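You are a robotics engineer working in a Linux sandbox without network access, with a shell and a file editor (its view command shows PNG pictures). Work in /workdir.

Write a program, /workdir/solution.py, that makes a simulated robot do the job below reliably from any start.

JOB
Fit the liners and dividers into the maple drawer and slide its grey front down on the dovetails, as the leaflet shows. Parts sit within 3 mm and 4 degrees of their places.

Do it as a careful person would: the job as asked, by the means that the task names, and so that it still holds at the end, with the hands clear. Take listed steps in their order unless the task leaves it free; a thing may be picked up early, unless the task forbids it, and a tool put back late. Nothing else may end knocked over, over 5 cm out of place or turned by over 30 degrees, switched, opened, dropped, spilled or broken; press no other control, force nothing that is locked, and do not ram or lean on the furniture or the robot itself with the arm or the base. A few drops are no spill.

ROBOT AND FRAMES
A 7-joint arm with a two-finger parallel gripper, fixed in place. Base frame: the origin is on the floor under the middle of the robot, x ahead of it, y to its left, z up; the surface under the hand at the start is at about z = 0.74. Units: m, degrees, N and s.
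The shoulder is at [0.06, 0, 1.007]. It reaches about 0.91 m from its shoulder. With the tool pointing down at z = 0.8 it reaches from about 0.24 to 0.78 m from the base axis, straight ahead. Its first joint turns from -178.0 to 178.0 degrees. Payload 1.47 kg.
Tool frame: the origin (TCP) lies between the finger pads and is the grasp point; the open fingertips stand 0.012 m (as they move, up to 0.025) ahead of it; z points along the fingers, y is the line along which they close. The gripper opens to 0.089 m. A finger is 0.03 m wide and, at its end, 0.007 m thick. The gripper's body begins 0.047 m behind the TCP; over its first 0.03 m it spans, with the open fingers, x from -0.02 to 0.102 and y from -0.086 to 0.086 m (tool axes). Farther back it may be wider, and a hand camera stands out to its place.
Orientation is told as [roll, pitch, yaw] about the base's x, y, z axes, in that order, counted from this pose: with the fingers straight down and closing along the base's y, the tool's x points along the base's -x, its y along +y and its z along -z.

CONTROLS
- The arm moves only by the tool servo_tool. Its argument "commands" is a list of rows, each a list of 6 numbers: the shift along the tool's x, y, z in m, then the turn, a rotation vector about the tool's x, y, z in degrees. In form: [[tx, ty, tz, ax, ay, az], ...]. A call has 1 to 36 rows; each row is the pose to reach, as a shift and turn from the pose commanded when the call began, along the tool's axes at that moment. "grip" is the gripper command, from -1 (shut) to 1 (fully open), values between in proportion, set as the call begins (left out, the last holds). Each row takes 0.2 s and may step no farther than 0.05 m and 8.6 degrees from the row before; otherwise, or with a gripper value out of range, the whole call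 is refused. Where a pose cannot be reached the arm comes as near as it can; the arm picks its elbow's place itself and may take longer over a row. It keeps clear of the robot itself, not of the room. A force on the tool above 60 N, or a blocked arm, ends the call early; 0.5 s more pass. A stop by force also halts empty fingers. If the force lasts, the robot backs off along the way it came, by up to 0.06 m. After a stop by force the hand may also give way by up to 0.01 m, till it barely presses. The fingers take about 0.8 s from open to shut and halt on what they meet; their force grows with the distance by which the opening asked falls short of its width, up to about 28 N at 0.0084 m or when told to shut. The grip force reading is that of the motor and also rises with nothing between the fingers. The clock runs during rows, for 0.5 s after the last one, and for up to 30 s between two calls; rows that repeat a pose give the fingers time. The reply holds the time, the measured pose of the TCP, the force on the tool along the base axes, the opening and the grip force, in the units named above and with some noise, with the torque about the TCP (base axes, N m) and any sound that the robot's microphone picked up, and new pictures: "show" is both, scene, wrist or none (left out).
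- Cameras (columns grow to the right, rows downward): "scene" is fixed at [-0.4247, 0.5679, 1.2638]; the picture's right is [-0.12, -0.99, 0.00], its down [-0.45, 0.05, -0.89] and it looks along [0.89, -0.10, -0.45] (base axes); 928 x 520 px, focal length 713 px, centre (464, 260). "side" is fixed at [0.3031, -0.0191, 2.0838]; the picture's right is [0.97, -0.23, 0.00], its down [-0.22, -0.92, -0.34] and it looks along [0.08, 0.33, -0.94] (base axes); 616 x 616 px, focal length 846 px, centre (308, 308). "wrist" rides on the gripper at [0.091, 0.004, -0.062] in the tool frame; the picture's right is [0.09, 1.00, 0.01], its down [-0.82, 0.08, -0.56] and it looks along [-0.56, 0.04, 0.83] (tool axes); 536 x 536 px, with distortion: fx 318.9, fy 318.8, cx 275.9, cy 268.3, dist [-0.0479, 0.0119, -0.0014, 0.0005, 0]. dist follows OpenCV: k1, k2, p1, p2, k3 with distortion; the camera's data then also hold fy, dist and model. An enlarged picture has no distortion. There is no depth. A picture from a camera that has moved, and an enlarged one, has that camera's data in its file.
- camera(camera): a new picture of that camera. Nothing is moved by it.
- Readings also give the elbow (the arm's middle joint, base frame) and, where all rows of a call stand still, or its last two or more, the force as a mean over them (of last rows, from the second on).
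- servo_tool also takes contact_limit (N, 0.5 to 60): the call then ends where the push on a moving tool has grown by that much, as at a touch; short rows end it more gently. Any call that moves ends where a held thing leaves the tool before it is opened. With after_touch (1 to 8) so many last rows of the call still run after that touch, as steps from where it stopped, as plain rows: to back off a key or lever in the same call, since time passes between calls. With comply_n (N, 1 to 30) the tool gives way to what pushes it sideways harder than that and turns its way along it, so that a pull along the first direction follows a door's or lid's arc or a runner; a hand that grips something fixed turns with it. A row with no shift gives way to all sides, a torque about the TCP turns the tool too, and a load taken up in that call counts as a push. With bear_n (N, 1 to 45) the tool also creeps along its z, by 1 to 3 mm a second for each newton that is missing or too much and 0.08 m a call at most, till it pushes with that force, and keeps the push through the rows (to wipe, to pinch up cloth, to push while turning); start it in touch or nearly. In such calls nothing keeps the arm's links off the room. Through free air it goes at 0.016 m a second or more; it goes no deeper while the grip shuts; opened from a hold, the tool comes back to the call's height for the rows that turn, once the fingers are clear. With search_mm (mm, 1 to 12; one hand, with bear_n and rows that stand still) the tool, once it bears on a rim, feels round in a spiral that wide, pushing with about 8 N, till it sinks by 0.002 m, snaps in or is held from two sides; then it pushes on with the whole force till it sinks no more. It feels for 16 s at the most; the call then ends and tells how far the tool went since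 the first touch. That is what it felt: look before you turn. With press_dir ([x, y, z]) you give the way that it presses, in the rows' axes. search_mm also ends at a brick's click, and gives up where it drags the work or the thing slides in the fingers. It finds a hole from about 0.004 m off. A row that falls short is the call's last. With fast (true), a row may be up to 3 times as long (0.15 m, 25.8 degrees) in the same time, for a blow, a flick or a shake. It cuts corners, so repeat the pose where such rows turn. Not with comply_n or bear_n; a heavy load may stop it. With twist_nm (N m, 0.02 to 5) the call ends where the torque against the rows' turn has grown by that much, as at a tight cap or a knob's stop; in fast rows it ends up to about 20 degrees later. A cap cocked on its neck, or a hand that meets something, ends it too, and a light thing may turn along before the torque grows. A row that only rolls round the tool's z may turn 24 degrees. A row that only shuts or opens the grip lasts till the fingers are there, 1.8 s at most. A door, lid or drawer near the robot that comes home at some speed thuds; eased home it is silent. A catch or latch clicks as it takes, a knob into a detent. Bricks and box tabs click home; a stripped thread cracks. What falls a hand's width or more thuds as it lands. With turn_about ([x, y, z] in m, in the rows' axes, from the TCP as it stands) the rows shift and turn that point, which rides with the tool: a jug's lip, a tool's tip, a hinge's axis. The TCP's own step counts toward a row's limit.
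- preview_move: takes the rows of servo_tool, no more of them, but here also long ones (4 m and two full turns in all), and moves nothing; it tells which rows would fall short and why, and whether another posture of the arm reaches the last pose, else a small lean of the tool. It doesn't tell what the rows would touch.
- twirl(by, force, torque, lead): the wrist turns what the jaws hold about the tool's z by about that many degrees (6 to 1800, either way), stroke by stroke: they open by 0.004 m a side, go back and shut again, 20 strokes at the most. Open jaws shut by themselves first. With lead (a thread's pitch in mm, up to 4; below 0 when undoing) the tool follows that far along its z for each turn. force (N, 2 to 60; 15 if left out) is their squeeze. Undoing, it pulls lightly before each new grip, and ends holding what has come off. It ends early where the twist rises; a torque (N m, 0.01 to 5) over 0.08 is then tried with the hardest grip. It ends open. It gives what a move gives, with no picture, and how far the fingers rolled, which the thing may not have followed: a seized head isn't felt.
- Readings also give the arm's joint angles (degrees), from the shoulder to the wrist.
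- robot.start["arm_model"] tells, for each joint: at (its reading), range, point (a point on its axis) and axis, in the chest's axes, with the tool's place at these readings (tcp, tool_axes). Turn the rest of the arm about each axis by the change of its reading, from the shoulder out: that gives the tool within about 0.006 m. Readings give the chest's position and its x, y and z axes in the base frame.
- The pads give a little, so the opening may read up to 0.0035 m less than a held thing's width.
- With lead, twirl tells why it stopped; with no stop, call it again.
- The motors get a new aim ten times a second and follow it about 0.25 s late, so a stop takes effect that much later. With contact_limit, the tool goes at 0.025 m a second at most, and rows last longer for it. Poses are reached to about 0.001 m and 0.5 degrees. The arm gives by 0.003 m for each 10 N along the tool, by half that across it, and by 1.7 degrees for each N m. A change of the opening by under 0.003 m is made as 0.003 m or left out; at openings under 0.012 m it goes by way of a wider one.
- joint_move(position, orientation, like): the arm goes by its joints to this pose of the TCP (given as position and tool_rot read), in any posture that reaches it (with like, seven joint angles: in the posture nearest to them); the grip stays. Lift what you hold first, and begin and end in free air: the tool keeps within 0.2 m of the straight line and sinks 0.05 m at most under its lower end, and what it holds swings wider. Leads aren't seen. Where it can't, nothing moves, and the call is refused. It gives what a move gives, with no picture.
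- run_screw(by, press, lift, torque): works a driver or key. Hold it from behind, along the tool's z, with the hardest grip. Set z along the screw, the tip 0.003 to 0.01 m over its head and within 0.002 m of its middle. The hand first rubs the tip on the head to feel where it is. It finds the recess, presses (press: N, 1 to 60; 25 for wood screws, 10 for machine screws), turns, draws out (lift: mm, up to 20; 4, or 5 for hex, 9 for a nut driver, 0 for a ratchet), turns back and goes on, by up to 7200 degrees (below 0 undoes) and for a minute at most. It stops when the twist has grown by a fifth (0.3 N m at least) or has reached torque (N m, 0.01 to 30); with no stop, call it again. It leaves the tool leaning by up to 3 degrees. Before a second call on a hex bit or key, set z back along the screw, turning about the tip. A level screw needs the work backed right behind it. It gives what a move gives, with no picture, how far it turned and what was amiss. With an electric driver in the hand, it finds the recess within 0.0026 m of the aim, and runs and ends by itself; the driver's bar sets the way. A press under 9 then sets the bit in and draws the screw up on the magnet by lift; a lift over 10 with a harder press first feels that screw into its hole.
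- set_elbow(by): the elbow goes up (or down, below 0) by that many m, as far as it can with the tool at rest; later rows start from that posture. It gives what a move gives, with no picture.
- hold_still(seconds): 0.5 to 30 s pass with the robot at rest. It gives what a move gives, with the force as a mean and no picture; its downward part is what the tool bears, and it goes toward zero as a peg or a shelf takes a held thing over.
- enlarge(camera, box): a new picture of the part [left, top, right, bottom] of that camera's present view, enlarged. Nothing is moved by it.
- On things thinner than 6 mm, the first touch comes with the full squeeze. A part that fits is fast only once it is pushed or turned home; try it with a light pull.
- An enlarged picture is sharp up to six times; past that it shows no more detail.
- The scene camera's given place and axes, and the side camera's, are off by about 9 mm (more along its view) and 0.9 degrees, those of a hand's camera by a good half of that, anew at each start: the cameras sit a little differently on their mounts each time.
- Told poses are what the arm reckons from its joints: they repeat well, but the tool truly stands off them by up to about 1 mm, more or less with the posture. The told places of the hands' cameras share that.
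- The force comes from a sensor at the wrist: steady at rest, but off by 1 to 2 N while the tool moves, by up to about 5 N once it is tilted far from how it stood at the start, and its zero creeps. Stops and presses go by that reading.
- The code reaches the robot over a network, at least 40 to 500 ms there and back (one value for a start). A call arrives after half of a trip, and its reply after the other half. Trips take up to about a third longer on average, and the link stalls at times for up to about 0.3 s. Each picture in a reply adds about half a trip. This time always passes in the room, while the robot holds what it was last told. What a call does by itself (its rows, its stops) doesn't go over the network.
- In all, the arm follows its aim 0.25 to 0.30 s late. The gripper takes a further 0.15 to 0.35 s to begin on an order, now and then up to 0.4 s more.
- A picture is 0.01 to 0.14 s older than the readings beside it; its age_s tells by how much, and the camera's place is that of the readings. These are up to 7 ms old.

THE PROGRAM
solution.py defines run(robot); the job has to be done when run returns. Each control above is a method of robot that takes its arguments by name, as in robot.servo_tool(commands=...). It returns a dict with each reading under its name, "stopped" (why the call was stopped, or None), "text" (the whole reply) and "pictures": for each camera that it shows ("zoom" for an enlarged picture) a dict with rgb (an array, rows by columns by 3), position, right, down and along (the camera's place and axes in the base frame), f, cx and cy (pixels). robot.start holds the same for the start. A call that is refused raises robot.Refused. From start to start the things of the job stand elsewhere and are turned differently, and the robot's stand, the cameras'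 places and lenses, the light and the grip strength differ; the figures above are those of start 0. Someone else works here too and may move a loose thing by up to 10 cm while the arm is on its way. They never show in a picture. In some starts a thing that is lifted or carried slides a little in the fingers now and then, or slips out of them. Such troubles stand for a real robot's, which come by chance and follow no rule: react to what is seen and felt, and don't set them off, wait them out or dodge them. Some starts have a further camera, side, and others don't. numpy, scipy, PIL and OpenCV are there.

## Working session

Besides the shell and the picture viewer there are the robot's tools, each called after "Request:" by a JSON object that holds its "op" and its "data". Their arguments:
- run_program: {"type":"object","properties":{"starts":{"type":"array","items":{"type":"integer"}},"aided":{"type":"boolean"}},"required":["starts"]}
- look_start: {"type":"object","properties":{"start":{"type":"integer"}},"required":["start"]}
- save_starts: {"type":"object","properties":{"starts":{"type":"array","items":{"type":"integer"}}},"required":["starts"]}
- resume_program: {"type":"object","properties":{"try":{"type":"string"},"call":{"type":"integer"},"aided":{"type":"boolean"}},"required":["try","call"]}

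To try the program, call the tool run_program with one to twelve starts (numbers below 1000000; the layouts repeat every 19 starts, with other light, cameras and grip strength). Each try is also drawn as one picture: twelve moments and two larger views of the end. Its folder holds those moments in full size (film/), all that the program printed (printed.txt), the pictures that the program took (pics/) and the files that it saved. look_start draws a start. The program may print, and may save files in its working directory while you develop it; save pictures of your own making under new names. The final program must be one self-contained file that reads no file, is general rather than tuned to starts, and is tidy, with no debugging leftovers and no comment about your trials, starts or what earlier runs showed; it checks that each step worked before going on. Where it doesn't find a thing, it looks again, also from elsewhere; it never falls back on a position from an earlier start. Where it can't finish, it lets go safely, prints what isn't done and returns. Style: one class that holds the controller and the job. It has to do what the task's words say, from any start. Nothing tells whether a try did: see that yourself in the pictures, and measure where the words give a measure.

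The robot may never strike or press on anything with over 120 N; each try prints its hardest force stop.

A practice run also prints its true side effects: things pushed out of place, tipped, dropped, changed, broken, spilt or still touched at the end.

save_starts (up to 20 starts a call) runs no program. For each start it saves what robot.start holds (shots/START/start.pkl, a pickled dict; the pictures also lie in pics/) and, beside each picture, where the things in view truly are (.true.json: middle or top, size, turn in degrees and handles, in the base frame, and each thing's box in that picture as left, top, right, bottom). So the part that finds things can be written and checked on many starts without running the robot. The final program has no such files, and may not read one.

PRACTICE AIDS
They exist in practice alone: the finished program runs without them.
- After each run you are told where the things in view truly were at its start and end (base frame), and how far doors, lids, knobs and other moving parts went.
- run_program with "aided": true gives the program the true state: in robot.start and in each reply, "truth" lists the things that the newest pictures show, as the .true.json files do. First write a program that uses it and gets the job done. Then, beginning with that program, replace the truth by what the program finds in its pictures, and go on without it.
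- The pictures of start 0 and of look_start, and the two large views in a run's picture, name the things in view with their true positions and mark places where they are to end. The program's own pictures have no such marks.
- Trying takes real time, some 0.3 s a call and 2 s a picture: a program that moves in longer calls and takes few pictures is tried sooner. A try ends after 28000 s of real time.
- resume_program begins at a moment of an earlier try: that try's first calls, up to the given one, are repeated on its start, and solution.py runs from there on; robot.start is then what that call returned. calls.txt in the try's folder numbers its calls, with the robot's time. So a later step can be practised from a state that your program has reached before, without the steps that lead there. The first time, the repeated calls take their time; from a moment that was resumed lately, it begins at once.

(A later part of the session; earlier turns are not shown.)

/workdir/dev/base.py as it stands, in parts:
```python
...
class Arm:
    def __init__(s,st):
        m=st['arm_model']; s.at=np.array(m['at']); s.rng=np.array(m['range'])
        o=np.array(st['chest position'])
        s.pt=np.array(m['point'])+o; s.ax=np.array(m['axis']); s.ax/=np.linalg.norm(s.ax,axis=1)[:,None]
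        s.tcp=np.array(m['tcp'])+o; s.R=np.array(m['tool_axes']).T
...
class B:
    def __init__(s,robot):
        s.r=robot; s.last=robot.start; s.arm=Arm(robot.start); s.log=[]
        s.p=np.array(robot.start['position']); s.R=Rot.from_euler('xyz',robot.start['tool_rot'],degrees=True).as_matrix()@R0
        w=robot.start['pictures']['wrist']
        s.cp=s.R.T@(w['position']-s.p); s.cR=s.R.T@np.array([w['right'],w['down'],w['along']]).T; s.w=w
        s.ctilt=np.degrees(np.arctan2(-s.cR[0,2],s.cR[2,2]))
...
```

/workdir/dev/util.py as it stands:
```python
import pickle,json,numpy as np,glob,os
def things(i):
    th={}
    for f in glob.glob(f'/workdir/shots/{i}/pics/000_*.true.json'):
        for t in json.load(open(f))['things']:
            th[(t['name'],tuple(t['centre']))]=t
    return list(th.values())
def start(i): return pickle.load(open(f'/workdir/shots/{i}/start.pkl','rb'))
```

View /workdir/pics/m.png

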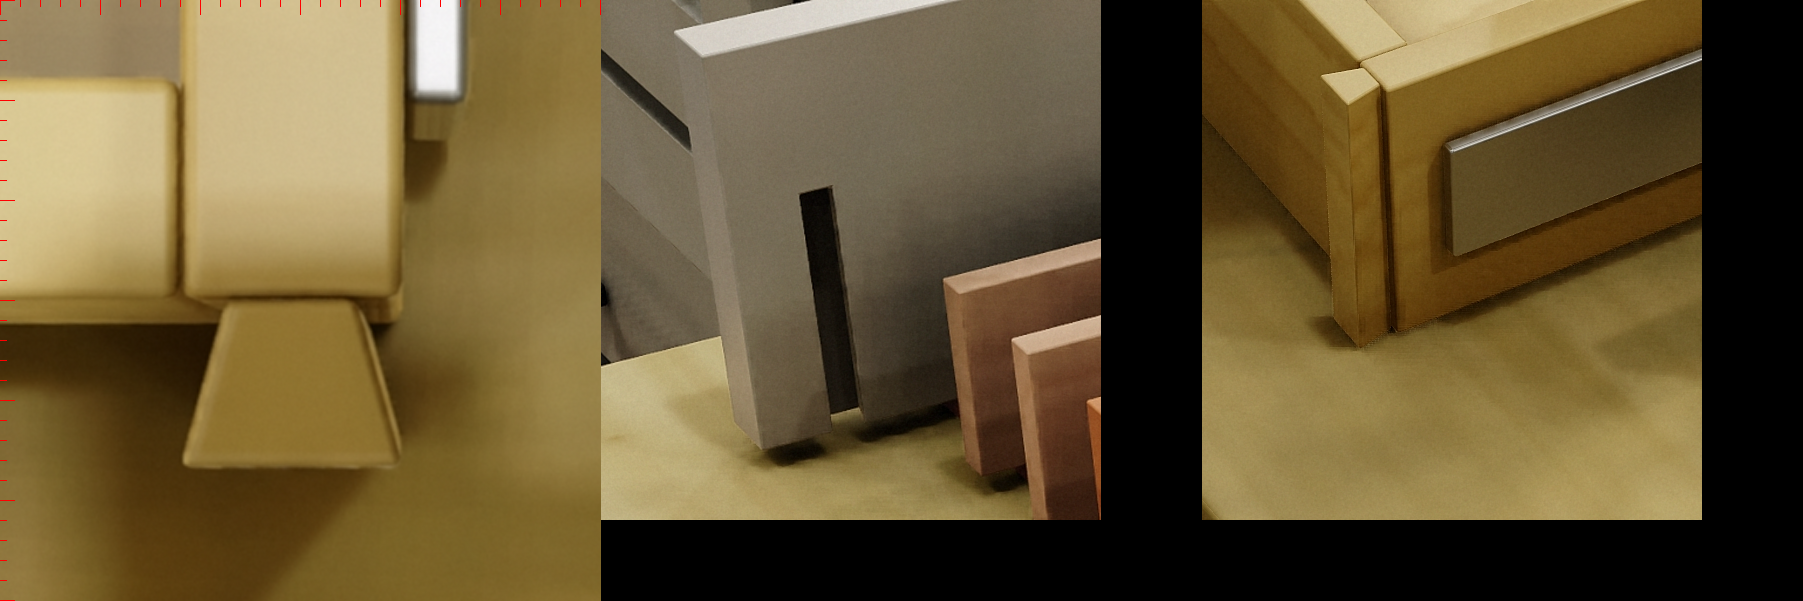

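```bash
cd /workdir && cat > dev/p0_head.py <<'EOF'
"""Fits the liners and dividers into the drawer shell and slides its front on.

Lengths are in mm and angles in degrees.  A pose is a 4 x 4 matrix.  A part's frame lies in the
middle of its top edge, x along it and z up.  The shell's frame lies in the middle of its rim,
with y toward its back.  All of the kit shares one scale, which is measured.
"""
from types import SimpleNamespace

import cv2
import numpy as np
from scipy.ndimage import gaussian_filter1d
from scipy.optimize import least_squares, linear_sum_assignment
from scipy.spatial.transform import Rotation

# The kit at scale 1.
SHELL_X, SHELL_Y, SHELL_HEIGHT, WALL = 130.0, 119.5, 61.5, 11.5
INNER_X, INNER_Y = SHELL_X - WALL, SHELL_Y - WALL
THICK, HEIGHT, SUNK = 9.5, 48.0, 7.5
GROOVE, GROOVE_DEPTH, ROW, LANE = 10.5, 3.0, 50.3, 57.1
SIZES = {
    "side liner": (215.0, THICK, HEIGHT),
    "end liner": (216.5, THICK, HEIGHT),
    "long divider": (201.0, THICK, HEIGHT),
    "cross divider": (222.0, THICK, HEIGHT),
    "short divider": (52.0, THICK, HEIGHT),
    "front": (293.0, 18.0, 101.3),
}

# The hand.
TOOL_DOWN = np.diag([-1.0, 1.0, -1.0, 1.0])
FINGERTIP, FULL_OPENING = 25.0, 88.7


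def shift(x=0.0, y=0.0, z=0.0):
    pose = np.eye(4)
    pose[:3, 3] = x, y, z
    return pose


def turn(x=0.0, y=0.0, z=0.0):
    pose = np.eye(4)
    pose[:3, :3] = cv2.Rodrigues(np.radians([x, y, z], dtype=float))[0]
    return pose


def twist(six):
    """The pose of a shift and a rotation vector."""
    return shift(*six[:3]) @ turn(*six[3:6])


def untwist(pose):
    return np.r_[pose[:3, 3], Rotation.from_matrix(pose[:3, :3]).as_rotvec(degrees=True)]


def inv(pose):
    return np.linalg.inv(pose)


def apply(pose, points):
    return np.asarray(points, float) @ pose[:3, :3].T + pose[:3, 3]


def heading(vector):
    return np.degrees(np.arctan2(vector[1], vector[0]))


def wrap(angle):
    return (angle + 180.0) % 360.0 - 180.0


def level(pose):
    """The same place and heading, without any lean."""
    return shift(*pose[:3, 3]) @ turn(z=heading(pose[:3, 0]))


def sides(corners, z=0.0):
    """The edges of a polygon, as pairs of points.  Wood lies to the left of an edge."""
    points = np.c_[np.array(corners, float), np.full(len(corners), z)]
    return np.stack([points, np.roll(points, -1, axis=0)], axis=1)


def rectangle(x, y):
    return [(-x, -y), (x, -y), (x, y), (-x, y)]


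def rim_edges():
    return np.concatenate([sides(rectangle(SHELL_X, SHELL_Y)),
                           sides(rectangle(INNER_X, INNER_Y)[::-1])])


def chop(edges, longest, margin):
    """Edges cut into short pieces that stay clear of the corners."""
    pieces = []
    for a, b in edges:
        length = np.linalg.norm(b - a)
        trim = min(margin / length, 0.25)
        stops = np.linspace(trim, 1 - trim, int(np.ceil(length / longest)) + 1)
        points = a + stops[:, None] * (b - a)
        pieces.append(np.stack([points[:-1], points[1:]], axis=1))
    return np.concatenate(pieces)


def pixels(shot, points):
    """Where points in the camera's frame lie in its picture."""
    depth = np.maximum(points[..., 2], 1e-3)
    x, y = np.clip(points[..., 0] / depth, -2, 2), np.clip(points[..., 1] / depth, -2, 2)
    k1, k2, p1, p2, k3 = shot.dist
    r2 = np.minimum(x * x + y * y, 3.0)
    gain = 1 + r2 * (k1 + r2 * (k2 + r2 * k3))
    u = x * gain + 2 * p1 * x * y + p2 * (r2 + 2 * x * x)
    v = y * gain + p1 * (r2 + 2 * y * y) + 2 * p2 * x * y
    return np.stack([u, v], axis=-1) * shot.focal + shot.centre


def ray_hits(origin, rays, low, high, longest=np.inf):
    """Which rays pass through a box that lies along the axes."""
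    rays = np.where(np.abs(rays) < 1e-9, 1e-9, rays)
    a, b = (np.asarray(low) - origin) / rays, (np.asarray(high) - origin) / rays
    enter, leave = np.minimum(a, b).max(axis=-1), np.maximum(a, b).min(axis=-1)
    return (enter < leave) & (leave > 0) & (enter < longest)


EOF
cat > dev/p1_motion.py <<'EOF'
class DrawerFitter:
    """The controller and the job."""

    def __init__(self, robot):
        self.robot = robot
        self.arm = {key: np.array(value) for key, value in robot.start["arm_model"].items()}
        self.chest = np.eye(4)
        self.chest[:3, :3] = np.transpose(robot.start["chest axes"])
        self.chest[:3, 3] = 1000 * np.array(robot.start["chest position"])
        self.read(robot.start)
        self.aim = self.tool
        self.lens = self.describe(robot.start["pictures"]["wrist"])
        self.mounts = [inv(self.tool) @ self.lens.told]
        self.mount = self.mounts[0]
        self.correction = np.eye(4)
        self.scale = 1.0
        self.shell = None
        self.held = None
        self.parts = []

    # Moving

    def read(self, reply):
        self.reply = reply
        self.tool = shift(*(1000 * np.array(reply["position"])))
        self.tool[:3, :3] = Rotation.from_euler("xyz", reply["tool_rot"], degrees=True).as_matrix()
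        self.tool = self.tool @ TOOL_DOWN
        self.joints = np.array(reply["joint angles"])
        self.opening = 1000 * reply["opening"]

    def forward(self, joints):
        """The tool's pose at these joint angles, and how it changes with each of them."""
        pose, points, axes = self.chest, [], []
        for point, axis, angle in zip(1000 * self.arm["point"], self.arm["axis"],
                                      joints - self.arm["at"]):
            points.append(apply(pose, point))
            axes.append(pose[:3, :3] @ axis)
            pose = pose @ shift(*point) @ turn(*(axis * angle)) @ shift(*-point)
        tool = shift(*(1000 * self.arm["tcp"]))
        tool[:3, :3] = self.arm["tool_axes"].T
        pose = pose @ tool
        return pose, np.c_[np.radians(np.cross(axes, pose[:3, 3] - points)), axes].T

    def posture(self, pose):
        """Elbow-up joint angles for a pose, and how awkward they are (over 100: unusable)."""
        bearing = heading(apply(pose, [0, 0, -250]) - apply(self.chest, 1000 * self.arm["point"][0]))
        roll = wrap(bearing - heading(pose[:3, 1]) - 90)
        low, high = self.arm["range"][:, 0] + 3, self.arm["range"][:, 1] - 3
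        joints, free = np.array([bearing, 10, 0, 100, 0, 70, roll]), [0, 1, 3, 4, 5, 6]
        for _ in range(25):
            reached, jacobian = self.forward(joints)
            miss = np.r_[pose[:3, 3] - reached[:3, 3], untwist(pose @ inv(reached))[3:]]
            if np.abs(miss).max() < 0.05:
                break
            step = np.linalg.lstsq(jacobian[:, free], miss, rcond=1e-3)[0]
            joints[free] += step * min(1.0, 25 / np.abs(step).max())
        joints[6] = wrap(joints[6])
        beyond = np.abs(joints - np.clip(joints, low, high)).max()
        folded, stretched = max(0, joints[3] - 140), max(0, 45 - joints[3])
        awkward = (folded / 2.5) ** 2 + (stretched / 3) ** 2 + (abs(joints[6]) / 90) ** 4
        return joints, awkward + 200 * (beyond > 0) + 200 * (np.abs(miss).max() > 0.5)

    def rows(self, poses, rest=1, **options):
        """Servos through poses, and notes the commanded pose."""
        commands = [untwist(inv(self.aim) @ pose) * [0.001, 0.001, 0.001, 1, 1, 1] for pose in poses]
        commands = [row.tolist() for row in commands + commands[-1:] * rest]
        self.read(self.robot.servo_tool(commands=commands, **options))
        arrived = not self.reply["stopped"] and "out of reach" not in self.reply["text"]
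        self.aim = poses[-1] if arrived else self.tool
        return arrived

    def move(self, *poses, step=30.0, **options):
        """Goes in straight lines through poses, by at most step in a row."""
        path = [self.aim]
        for pose in poses:
            begin = path[-1]
            six = untwist(inv(begin) @ pose)
            count = int(max(np.linalg.norm(six[:3]) / step, np.linalg.norm(six[3:]) / 7)) + 1
            path += [begin @ twist(six * k / count) for k in range(1, count + 1)]
        return all(self.rows(path[k:k + 30], **options) for k in range(1, len(path), 30))

    def swing(self, pose):
        """Goes through free air by the joints, into the elbow-up posture."""
        angles = Rotation.from_matrix((pose @ TOOL_DOWN)[:3, :3]).as_euler("xyz", degrees=True)
        try:
            self.read(self.robot.joint_move(position=(pose[:3, 3] / 1000).tolist(),
                                            orientation=angles.tolist(),
                                            like=self.posture(pose)[0].tolist()))
        except self.robot.Refused:
            return False
        self.aim = self.tool if self.reply["stopped"] else pose
        return not self.reply["stopped"]

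    def set_grip(self, opening):
        self.rows([self.aim], rest=2, grip=float(np.clip(2 * opening / FULL_OPENING - 1, -1, 1)))

    def easiest(self, poses):
        """Of several tool poses, the one that the arm takes most easily from where it is."""
        def effort(pose):
            joints, awkward = self.posture(pose)
            return awkward + np.abs(joints - self.joints).max() / 60
        return min(poses, key=effort)

    def viewpoint(self, place, bearing, lean=0.0):
        """The tool pose with the camera at a place, standing out toward a bearing."""
        pose = turn(z=bearing + 180) @ TOOL_DOWN @ turn(y=lean)
        return shift(*(place - apply(pose, self.mount[:3, 3]))) @ pose

EOF
cat > dev/p2_vision.py <<'EOF'
    # Seeing

    @staticmethod
    def describe(picture):
        told = shift(*(1000 * np.array(picture["position"])))
        axes = np.array([picture["right"], picture["down"], picture["along"]]).T
        told[:3, :3] = Rotation.from_matrix(axes).as_matrix()
        return SimpleNamespace(
            told=told, focal=np.array([picture["f"], picture.get("fy", picture["f"])]),
            centre=np.array([picture["cx"], picture["cy"]]) - 0.5,
            dist=np.array(picture.get("dist", np.zeros(5)), float),
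            size=np.array(picture["rgb"].shape[1::-1]), image=picture["rgb"].astype(np.float32))

    def develop(self, picture):
        """A picture of the hand camera, with the fingers blanked out."""
        shot = self.describe(picture)
        shot.tool = shot.told @ inv(self.mount)
        grid = np.stack(np.meshgrid(*(np.arange(1.5, n, 4) for n in shot.size)), axis=-1)
        flat = ((grid - shot.centre) / shot.focal).reshape(-1, 1, 2)
        flat = cv2.undistortPoints(flat, np.eye(3), shot.dist).reshape(grid.shape)
        camera = self.mount @ self.correction
        rays = np.dstack([flat, np.ones(grid.shape[:2])]) @ camera[:3, :3].T
        spare = 1.0 if len(self.mounts) > 6 else 8.0
        hidden = np.zeros(grid.shape[:2], bool)
        for x, y, top, tip in ((16, 7, -17, 25), (9, 14, -17, 17), (15, 19, -50, -15), (9, 55, -50, -28)):
            for side in (1, -1):
                near, far = side * (self.opening / 2 - spare), side * (self.opening / 2 + y + spare)
                hidden |= ray_hits(camera[:3, 3], rays, (-x - spare, near, top),
                                   (x + spare, far, tip + spare))
        hidden = cv2.resize(hidden.astype(np.float32), tuple(int(n) for n in shot.size)) > 0
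        shot.image[hidden] = np.nan
        return shot

    def snap(self):
        """Lets the arm come to rest and takes a picture with the hand camera."""
        self.rows([self.aim], show="wrist")
        picture = self.reply["pictures"]["wrist"]
        self.mounts.append(inv(self.tool) @ self.describe(picture).told)
        spread = [untwist(inv(self.mounts[0]) @ mount) for mount in self.mounts[:16]]
        self.mount = self.mounts[0] @ twist(np.mean(spread, axis=0))
        return self.develop(picture)

    def zoom(self, points):
        """An enlarged picture of the part of the hand camera's view that holds these points."""
        seen = pixels(self.lens, apply(inv(self.tool @ self.mount @ self.correction), points))
        low, high = (np.clip(bound, 0, self.lens.size) for bound in (seen.min(0), seen.max(0)))
        span = int(np.clip((high - low).max(), self.lens.size.min() / 6, self.lens.size.min()))
        corner = np.clip((low + high - span) / 2, 0, self.lens.size - span).astype(int)
        reply = self.robot.enlarge(camera="wrist", box=np.r_[corner, corner + span].tolist())
        return self.develop(reply["pictures"]["zoom"])

    def colours(self, shot, points):
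        """The colours at points in the base frame, not a number where they can't be seen."""
        seen = pixels(shot, apply(inv(shot.told @ self.correction), points)).astype(np.float32)
        flat = seen.reshape(-1, seen.shape[-2], 2)
        found = cv2.remap(shot.image, flat, None, cv2.INTER_CUBIC, borderValue=(np.nan,) * 3)
        return np.maximum(found, 0).reshape(seen.shape[:-1] + (3,))

    def plan_view(self, shot, frame, half, cell):
        """A picture laid onto the xy plane of a frame: rows along y, columns along x."""
        x, y = np.meshgrid(*(cell * np.arange(-n, n + 1) for n in half))
        return self.colours(shot, apply(frame, np.dstack([x, y, 0 * x])))

    def edge_maps(self, shots, frame, half, cell):
        """How clearly (0 to 1) the shots show an edge across x and across y in a plane."""
        total, count = 0.0, 0.0
        for shot in shots:
            view = cv2.GaussianBlur(np.log(self.plan_view(shot, frame, half, cell) + 20), (3, 3), 0.7)
            slope = np.array([np.linalg.norm(cv2.Sobel(view, -1, dx, 1 - dx), axis=2) / 8
                              for dx in (1, 0)])
            slope = np.maximum(slope - 0.5 * slope[::-1], 0)
            total = total + np.nan_to_num(slope / (slope + 0.05))
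            count = count + np.isfinite(slope)
        return ((total + 0.05) / (count + 0.25)).astype(np.float32)

    @staticmethod
    def outline_scores(maps, edges, reach, cell):
        """The mean clearness of edges that lie along x or y, for each shift within reach."""
        middle = np.array(maps.shape[:0:-1]) // 2
        total, weight = 0.0, 0.0
        for a, b in edges[:, :, :2] / cell:
            along = int(abs(b[1] - a[1]) > abs(b[0] - a[0]))
            length = int(abs(b - a)[along]) // 2 * 2 + 1
            x, y = middle + np.round((a + b) / 2).astype(int)
            pad = np.array([length // 2, 0])[::1 - 2 * along]
            (left, top), (right, low) = (x, y) - reach - pad, (x, y) + reach + pad + 1
            mean = cv2.blur(maps[1 - along, top:low, left:right], tuple(int(n) for n in 2 * pad + 1))
            mean = mean[pad[1]:mean.shape[0] - pad[1], pad[0]:mean.shape[1] - pad[0]]
            total, weight = total + np.sqrt(length) * mean, weight + np.sqrt(length)
        return total / weight

    def search(self, shots, edges, frame, reach, turns, cell, scales=(1.0,)):
        """The best match of an outline in the plane of a frame: score, pose and scale."""
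        reach = np.ceil(np.broadcast_to(reach, 2) / cell).astype(int)
        half = reach + (np.abs(edges[..., :2]).max(axis=(0, 1)) * max(scales) / cell).astype(int) + 4
        best = (-1.0, frame, 1.0)
        for angle in turns:
            maps = self.edge_maps(shots, frame @ turn(z=angle), half, cell)
            for scale in scales:
                scores = self.outline_scores(maps, edges * scale, reach, cell)
                _, score, _, spot = cv2.minMaxLoc(scores)
                if score > best[0]:
                    best = (score, frame @ turn(z=angle) @ shift(*((spot - reach) * cell)), scale)
        return best

    def trace(self, shot, pieces, reach):
        """Finds pieces of edge near where they are expected: which ones, and a ray to each."""
        camera = shot.told @ self.correction
        middle, along = pieces.mean(axis=1), pieces[:, 1] - pieces[:, 0]
        sight = middle - camera[:3, 3]
        across = np.cross(along, sight)
        pixel = np.maximum(sight @ camera[:3, 2], 10.0) / shot.focal[0]
        across *= (pixel / np.linalg.norm(across, axis=1))[:, None]
        limit = np.clip(reach / pixel, 1.5, 40.0)
        steps = np.arange(-np.ceil(limit.max()) - 3, np.ceil(limit.max()) + 3.1, 0.5)
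        points = (middle[:, None, None] + np.linspace(-0.5, 0.5, 9)[:, None, None] * along[:, None, None]
                  + steps[:, None] * across[:, None, None])
        profile = self.colours(shot, points).mean(axis=1)
        slope = np.linalg.norm(gaussian_filter1d(profile, 1.4, axis=1, order=1, truncate=3), axis=2)
        within = np.abs(steps) <= limit[:, None]
        whole = ~(np.isnan(slope) & within).any(axis=1)
        slope = np.nan_to_num(slope)
        peaks = within & (slope > np.roll(slope, 1, 1)) & (slope >= np.roll(slope, -1, 1))
        merit = peaks * np.sqrt(slope) * (1 - 0.6 * (steps / limit[:, None]) ** 2)
        at, row = merit.argmax(axis=1).clip(1, len(steps) - 2), np.arange(len(pieces))
        before, peak, after = (slope[row, at + k] for k in (-1, 0, 1))
        offset = steps[at] + 0.25 * (before - after) / np.minimum(before - 2 * peak + after, -1e-6)
        found = whole & (merit.max(axis=1) > 0) & (peak > 1.5)
        rays = apply(inv(camera), middle + offset[:, None] * across)
        return found, rays / np.linalg.norm(rays, axis=1)[:, None], whole

    @staticmethod
    def misses(shot, camera, pieces, rays):
        """By how many pixels rays pass their pieces of edge."""
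        ends = apply(inv(camera), pieces)
        normal = np.cross(ends[:, 0], ends[:, 1])
        return shot.focal[0] * (normal * rays).sum(axis=1) / np.linalg.norm(normal, axis=1)

EOF
cat > dev/p3_survey.py <<'EOF'
    # Finding the kit

    def find_shell(self):
        """Looks down from high up, first where the scene camera points, then to either side."""
        scene = self.describe(self.robot.start["pictures"]["scene"]).told
        rim_height = 740.0 + SHELL_HEIGHT
        focus = scene[:3, 3] + scene[:3, 2] * (rim_height - scene[2, 3]) / scene[2, 2]
        for swing in (0, 35, -35, 70, -70, 15, -15, 105, -105):
            bearing = heading(focus) + swing
            if not self.swing(self.viewpoint(apply(turn(z=bearing), [600, 0, rim_height + 480]), bearing, 15)):
                continue
            shot = self.snap()
            frame = turn(z=bearing) @ shift(500, 0, rim_height)
            _, pose, _ = self.search([shot], rim_edges(), frame, (220, 320), np.arange(0, 180, 3), 3.0,
                                     np.arange(0.91, 1.1, 0.02))
            score, self.shell, self.scale = self.match_rim(shot, pose, (0, 90))
            print('shell', score, untwist(self.shell), self.scale)
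            if score > 0.45:
                return
        raise RuntimeError("the drawer shell was not found")

    def match_rim(self, shot, pose, quarters=(0,)):
        turns = np.add.outer(quarters, np.arange(-2.1, 2.2, 0.7)).ravel()
        return self.search([shot], rim_edges(), pose, 24, turns, 1.2, np.arange(0.89, 1.12, 0.008))

    def calibrate(self):
        """Views the rim from all round, to learn the camera's true seat and the shell's pose."""
        centre, shots = self.shell[:3, 3], []
        for side, out, across, height, lean in ((0, 90, 0, 440, 5), (125, 90, 0, 290, 0), (85, 10, 0, 290, 30),
                                                (45, 95, 20, 270, 0), (0, 60, 0, 210, 12), (-45, 95, -20, 270, 0),
                                                (-85, 10, 0, 290, 30), (-125, 90, 0, 290, 0)):
            bearing = heading(centre) + side
            pose = self.viewpoint(centre + apply(turn(z=bearing), [out, across, height]), bearing, lean)
            if self.swing(pose):
                shots.append(self.snap())
            else:
                print('refused', side, self.posture(pose))
        corners = sides(rectangle(SHELL_X, SHELL_Y))[:, 0]
        matches = [self.match_rim(shot, self.shell) for shot in shots]
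        seen = [pixels(shot, apply(inv(shot.told @ self.correction) @ pose, corners * scale))
                for shot, (_, pose, scale) in zip(shots, matches)]

        def unpack(x):
            return twist(x[:6]), shift(*x[6:9]) @ turn(z=x[9]), x[10]

        def prior(x):
            return [x[:3] / 8, x[3:6] / 0.8]

        def corner_misses(x):
            correction, shell, scale = unpack(x)
            return np.concatenate(prior(x) + [
                (pixels(shot, apply(inv(shot.told @ correction) @ shell, corners * scale)) - at).ravel()
                for shot, at in zip(shots, seen)])

        def edge_misses(x):
            correction, shell, scale = unpack(x)
            return np.concatenate(prior(x) + [
                self.misses(shot, shot.told @ correction, apply(shell, pieces[found] * scale), rays[found])
                for shot, (found, rays, _) in zip(shots, traces)])

        x = np.r_[untwist(self.correction), centre, heading(self.shell[:3, 0]), self.scale]
        fit = least_squares(corner_misses, x, loss="soft_l1", x_scale="jac")
        pieces = chop(rim_edges(), 20, 14)
        for reach in (3.0, 2.0, 1.5):
            self.correction, self.shell, self.scale = unpack(fit.x)
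            traces = [self.trace(shot, apply(self.shell, pieces * self.scale), reach) for shot in shots]
            fit = least_squares(edge_misses, fit.x, loss="cauchy", f_scale=0.4, x_scale="jac")
        self.correction, self.shell, self.scale = unpack(fit.x)
        print('cal', np.round([m[0] for m in matches], 2), fit.x.round(3), len(fit.fun), np.median(np.abs(fit.fun)))
        return shots

EOF
cat > dev/tail_collect.py <<'EOF'

import pickle, time, os
np.set_printoptions(precision=3, suppress=True, linewidth=200)
class Spy:
    def __init__(s, r): s._r = r; s.start = r.start; s.Refused = r.Refused; s.log = []; s.tag = ''
    def __getattr__(s, n):
        def f(**k):
            try: r = getattr(s._r, n)(**k)
            except s.Refused as e:
                s.log.append((s.tag, n, k, None)); raise
            s.log.append((s.tag, n, k, r)); return r
        return f
def run(robot):
    spy = Spy(robot); j = DrawerFitter(spy)
    try:
        print('can read', os.path.exists('/workdir/dev/base.py'))
        j.move(shift(z=max(0, 1120 - j.aim[2, 3])) @ j.aim, grip=-0.9)
        spy.tag = 'over'; j.find_shell()
        spy.tag = 'cal'; j.calibrate()
        T = [t for t in robot.start['truth'] if 'liner' in t['name'] or 'long' in t['name']]
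        a = np.degrees(np.angle(np.mean([np.exp(2j * np.radians(t['yaw'])) for t in T])) / 2)
        B = shift(*j.shell[:3, 3]) @ turn(z=a) @ shift(25, 0, -7.5)
        for side in (1, -1):
            spy.tag = 'rack%d' % side
            for y, h, lean in ((210, 270, 14), (275, 270, 28), (350, 270, 14)):
                b = a + side * (-90 if y < 300 else 90)
                p = j.viewpoint(apply(B, [0, side * y, h]), b, lean)
                print(side, y, j.posture(p))
                if not j.swing(p): print('REFUSED'); continue
                j.snap()
                if y != 275:
                    for x in (-1, 1): j.zoom(apply(B, [[-10 * x, side * 170, 0], [170 * x, side * 170, 0], [-10 * x, side * 380, 0], [170 * x, side * 380, 0]]))
        print('cpu', time.process_time())
    finally:
        pickle.dump(dict(start=robot.start, log=spy.log, state={k: v for k, v in vars(j).items() if k != 'robot'}), open('log.pkl', 'wb'))
EOF
cat dev/p0_head.py dev/p1_motion.py dev/p2_vision.py dev/p3_survey.py dev/tail_collect.py > solution.py; df -h /workdir | tail -1
python3 - <<'EOF'
import sys,time; sys.path.insert(0,'dev')
from util import *
from solution import *
for i in range(39):
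    r=SimpleNamespace(start=start(i)); j=DrawerFitter(r)
    sc=j.describe(r.start['pictures']['scene']).told; f=sc[:3,3]+sc[:3,2]*(801-sc[2,3])/sc[2,2]
    sh=[t for t in things(i) if 'shell' in t['name']][0]
    print(round(heading(f)-heading(sh['centre'])),end=' ')
t=time.time();print(j.posture(j.viewpoint(np.array([600,0,1280]),0,15)),time.time()-t)
D=pickle.load(open('runs/006_start5/log.pkl','rb'));j=DrawerFitter(SimpleNamespace(start=D['start']));l=D['log'][6];j.read(l);s=j.develop(l['pictures']['wrist'])
t=time.time();r=j.search([s],rim_edges(),shift(500,0,801),(220,320),np.arange(0,180,3),3.0,np.arange(.91,1.1,.02));print(r[0],untwist(r[1]),r[2],time.time()-t)
r=j.match_rim(s,r[1],(0,90));print(r[0],untwist(r[1]),r[2],time.time()-t)
EOF
```

```text
/dev/vda        252G  1.7G   80G   3% /
-4 2 -1 -14 9 -8 1 6 3 7 1 3 9 -1 3 10 10 3 -1 -3 4 4 -11 5 2 8 4 6 -1 -13 -2 4 -2 8 2 10 3 1 16 (array([ 0.142, -8.916,  0.   , 92.368, -0.034, 81.549,  0.123]), np.float64(3.539613918379995e-12)) 0.002429962158203125
0.6966736617671243 [427.929  25.607 801.      0.      0.     96.   ] 0.9500000000000001 1.2896959781646729
0.6520959679624169 [427.818  26.802 801.      0.      0.     95.3  ] 0.9460000000000001 1.6061108112335205
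```

Request:
{"op": "run_program", "data": {"starts": [0,8], "aided": true}}

```text
start 0: the program ran to its end; ended at 53 s after 35 calls; force stops 0; side effects: none; picture: runs/007_start0/film.png
truly, at the start (base frame, m): open drawer shell middle [0.403, 0.441, 0.772], turned -40.0 degrees; grey drawer front middle [0.19, 0.721, 0.798], turned -139.0 degrees; side liner middle [0.595, 0.251, 0.771], turned -139.0 degrees; end liner middle [0.255, 0.645, 0.771], turned 41.0 degrees; side liner middle [0.307, 0.585, 0.771], turned -139.0 degrees; end liner middle [0.577, 0.29, 0.771], turned -139.0 degrees; long divider middle [0.543, 0.311, 0.771], turned 41.0 degrees; long divider middle [0.229, 0.675, 0.771], turned -139.0 degrees; long divider middle [0.621, 0.221, 0.771], turned -139.0 degrees; cross divider middle [0.281, 0.615, 0.771], turned -139.0 degrees; short divider middle [0.558, 0.101, 0.771], turned 41.0 degrees; short divider middle [0.616, 0.152, 0.771], turned 38.0 degrees; short divider middle [0.685, 0.211, 0.771], turned 41.0 degrees; short divider middle [0.749, 0.266, 0.771], turned 41.0 degrees; drawer leaflet middle [0.631, 0.621, 0.873], turned -45.0 degrees; black lead plug middle [0.724, 0.08, 0.746], turned -66.0 degrees
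truly, at the end (base frame, m): open drawer shell middle [0.403, 0.441, 0.772], turned -40.0 degrees; grey drawer front middle [0.19, 0.721, 0.798], turned -139.0 degrees; side liner middle [0.595, 0.251, 0.771], turned -139.0 degrees; end liner middle [0.255, 0.645, 0.771], turned 41.0 degrees; side liner middle [0.307, 0.585, 0.771], turned -139.0 degrees; end liner middle [0.577, 0.29, 0.771], turned -139.0 degrees; long divider middle [0.543, 0.311, 0.771], turned 41.0 degrees; long divider middle [0.229, 0.675, 0.771], turned -139.0 degrees; long divider middle [0.621, 0.221, 0.771], turned -139.0 degrees; cross divider middle [0.281, 0.615, 0.771], turned -139.0 degrees; short divider middle [0.558, 0.101, 0.771], turned 41.0 degrees; short divider middle [0.616, 0.152, 0.771], turned 38.0 degrees; short divider middle [0.685, 0.211, 0.771], turned 41.0 degrees; short divider middle [0.749, 0.266, 0.771], turned 41.0 degrees; black lead plug middle [0.724, 0.08, 0.746], turned -66.0 degrees; black lead plug middle [0.758, 0.077, 0.746], turned -40.0 degrees
can read True
shell 0.6937872884279311 [396.35  440.079 801.5     0.      0.    140.094] 1.0340000000000003
cal [0.71 0.55 0.56 0.53 0.64 0.57 0.62 0.57] [  0.981  -3.93   -2.111   0.412   0.079   0.454 404.718 444.225 803.335 140.077   1.026] 604 0.16716257848529448
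1 210 (array([ 79.127,  59.716,   0.   ,  25.   , -10.516, 103.779, 126.48 ]), np.float64(248.3449548243399))
REFUSED
1 275 (array([ 85.013,  62.944,   0.   ,  25.   , -17.987, 110.848, 131.179]), np.float64(248.95764163783923))
REFUSED
1 350 (array([ 71.128,  41.437,   0.   ,  57.707,  12.577,  74.104, -62.642]), np.float64(0.23468373030331455))
-1 210 (array([  19.071,   29.893,    0.   ,   73.64 ,   13.1  ,   82.009, -114.417]), np.float64(2.6121208664501676))
-1 275 (array([  10.665,   42.815,    0.   ,   56.978,   23.992,   94.806, -121.432]), np.float64(3.314065181622267))
-1 350 (array([ 29.81 ,  23.636,   0.   ,  84.664, -14.666,  69.557,  83.671]), np.float64(0.74701010471229))
cpu 4.61207852

start 8: the program ran to its end; ended at 59 s after 35 calls; force stops 0; side effects: none; picture: runs/007_start8/film.png
truly, at the start (base frame, m): open drawer shell middle [0.339, 0.402, 0.778], turned 50.0 degrees; grey drawer front middle [0.181, 0.737, 0.798], turned 38.0 degrees; side liner middle [0.235, 0.539, 0.778], turned 38.0 degrees; end liner middle [0.188, 0.599, 0.778], turned 38.0 degrees; side liner middle [0.165, 0.629, 0.778], turned 38.0 degrees; end liner middle [0.212, 0.569, 0.778], turned 38.0 degrees; long divider middle [0.461, 0.248, 0.778], turned 38.0 degrees; long divider middle [0.485, 0.218, 0.778], turned 38.0 degrees; long divider middle [0.508, 0.188, 0.778], turned 38.0 degrees; cross divider middle [0.531, 0.158, 0.778], turned 38.0 degrees; short divider middle [0.465, 0.047, 0.778], turned 38.0 degrees; short divider middle [0.529, 0.096, 0.778], turned 38.0 degrees; short divider middle [0.599, 0.151, 0.778], turned 38.0 degrees; short divider middle [0.656, 0.195, 0.778], turned 38.0 degrees; drawer leaflet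 middle [0.541, 0.592, 0.881], turned -54.0 degrees
truly, at the end (base frame, m): open drawer shell middle [0.339, 0.402, 0.778], turned 50.0 degrees; grey drawer front middle [0.181, 0.737, 0.798], turned 38.0 degrees; side liner middle [0.235, 0.539, 0.778], turned 38.0 degrees; end liner middle [0.188, 0.599, 0.778], turned 38.0 degrees; side liner middle [0.165, 0.629, 0.778], turned 38.0 degrees; end liner middle [0.212, 0.569, 0.778], turned 38.0 degrees; long divider middle [0.461, 0.248, 0.778], turned 38.0 degrees; long divider middle [0.485, 0.218, 0.778], turned 38.0 degrees; long divider middle [0.508, 0.188, 0.778], turned 38.0 degrees; cross divider middle [0.531, 0.158, 0.778], turned 38.0 degrees; short divider middle [0.465, 0.047, 0.778], turned 38.0 degrees; short divider middle [0.529, 0.096, 0.778], turned 38.0 degrees; short divider middle [0.599, 0.151, 0.778], turned 38.0 degrees; short divider middle [0.656, 0.195, 0.778], turned 38.0 degrees; black lead plug middle [0.654, 0.009, 0.754], turned -84.0 degrees; black lead middle [0.563, -0.057, 0.751]
can read True
shell 0.5402473426693494 [ 339.124  413.375  801.5     -0.      -0.    -129.281] 0.922
cal [0.6  0.52 0.53 0.52 0.58 0.53 0.56 0.57] [  -1.357   -0.478   -9.427   -0.166   -0.394    0.415  335.948  405.642  808.165 -129.734    0.985] 634 0.17482778045020492
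1 210 (array([ 83.202,  58.024,   0.   ,  25.   ,  -9.941, 106.75 , 133.201]), np.float64(249.24247564275026))
REFUSED
1 275 (array([ 88.71 ,  61.747,   0.   ,  25.   , -16.488, 114.403, 137.46 ]), np.float64(249.88610398445573))
REFUSED
1 350 (array([ 75.422,  27.907,   0.   ,  78.314,  12.167,  65.651, -56.825]), np.float64(0.15892812428785885))
-1 210 (array([  16.705,    9.902,    0.   ,  100.789,   13.494,   74.888, -115.47 ]), np.float64(2.7095761580122932))
-1 275 (array([   7.152,   19.965,    0.   ,   91.049,   23.869,   84.722, -126.41 ]), np.float64(3.8918025558012492))
-1 350 (array([ 29.546,   5.371,   0.   , 107.934, -15.27 ,  65.377,  87.771]), np.float64(0.9045351237074327))
cpu 4.496715576
```

```bash
cd /workdir && python3 - <<'EOF'
s=open('dev/p2_vision.py').read()
old=s[s.index("        camera = self.mount @ self.correction\n        rays = np.dstack"):s.index("        hidden = cv2.resize(")]
s=s.replace(old,"        hidden = self.hidden_by_hand(np.dstack([flat, np.ones(grid.shape[:2])]))\n")
s=s.replace("    def develop(self",'''    def hidden_by_hand(self, rays):
        """Which rays of the hand camera end on the fingers."""
        camera = self.mount @ self.correction
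        rays = rays @ camera[:3, :3].T
        spare = 1.5 if self.correction[:3, 3].any() else 8.0
        hidden = np.zeros(rays.shape[:-1], bool)
        for x, y, top, tip in FINGER_BOXES:
            for side in (1, -1):
                near, far = side * (self.opening / 2 - spare), side * (self.opening / 2 + y + spare)
                hidden |= ray_hits(camera[:3, 3], rays, (-x - spare, near, top),
                                   (x + spare, far, tip + spare))
        return hidden

    def go_to_see(self, place, points):
        """Takes the camera to a place, turned so that it sees as many of the points as it can."""
        def cost(pose):
            joints, awkward = self.posture(pose)
            rays = apply(inv(pose @ self.mount @ self.correction), points)
            seen = pixels(self.lens, rays)
            lost = ((seen < 12) | (seen > self.lens.size - 12)).any(axis=1) | self.hidden_by_hand(rays)
            return awkward + 60 * lost.mean() + np.abs(joints - self.joints).max() / 60
        poses = [self.viewpoint(place, heading(place) + side, lean)
                 for side in range(-160, 161, 20) for lean in (0, 12, 24)]
        return any(self.swing(pose) for pose in sorted(poses, key=cost)[:3])

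    def develop(self''')
open('dev/p2_vision.py','w').write(s)
s=open('dev/p0_head.py').read()
s=s.replace("25.0, 88.7\n","25.0, 88.7\n# Half width, thickness, top and bottom of the boxes that enclose a finger.\nFINGER_BOXES = ((16, 7, -17, 25), (9, 14, -17, 17), (15, 19, -50, -15), (9, 55, -50, -28))\n")
s=s.replace("def rim_edges",'''def lattice(x, y):
    """Points spread over a rectangle."""
    return np.array([(u * x, v * y, 0.0) for u in np.linspace(-1, 1, 7) for v in np.linspace(-1, 1, 7)])


def rim_edges''')
open('dev/p0_head.py','w').write(s)
s=open('dev/tail_collect.py').read()
old=s[s.index("            for y, h, lean in"):s.index("        print('cpu'")]
s=s.replace(old,'''            for x, y in ((-25, 200), (25, 255), (-25, 310), (25, 365)):
                if not j.go_to_see(apply(B, [x, side * y, 230]), apply(B @ shift(0, side * 270), lattice(150, 100))): print('REFUSED'); continue
                j.snap()
                j.zoom(apply(B @ shift(0, side * 260), lattice(125, 100)))
''').replace("        print('can read', os.path.exists('/workdir/dev/base.py'))\n","").replace("        print('cpu', time.process_time())\n","")
s=s.replace("import pickle, time, os","import pickle, time, os, builtins\nLOG = open('log.txt', 'w')\ndef print(*a): builtins.print(*a, file=LOG, flush=True)")
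open('dev/tail_collect.py','w').write(s)
EOF
cat dev/p0_head.py dev/p1_motion.py dev/p2_vision.py dev/p3_survey.py dev/tail_collect.py > solution.py
```

```text
(no output)
```

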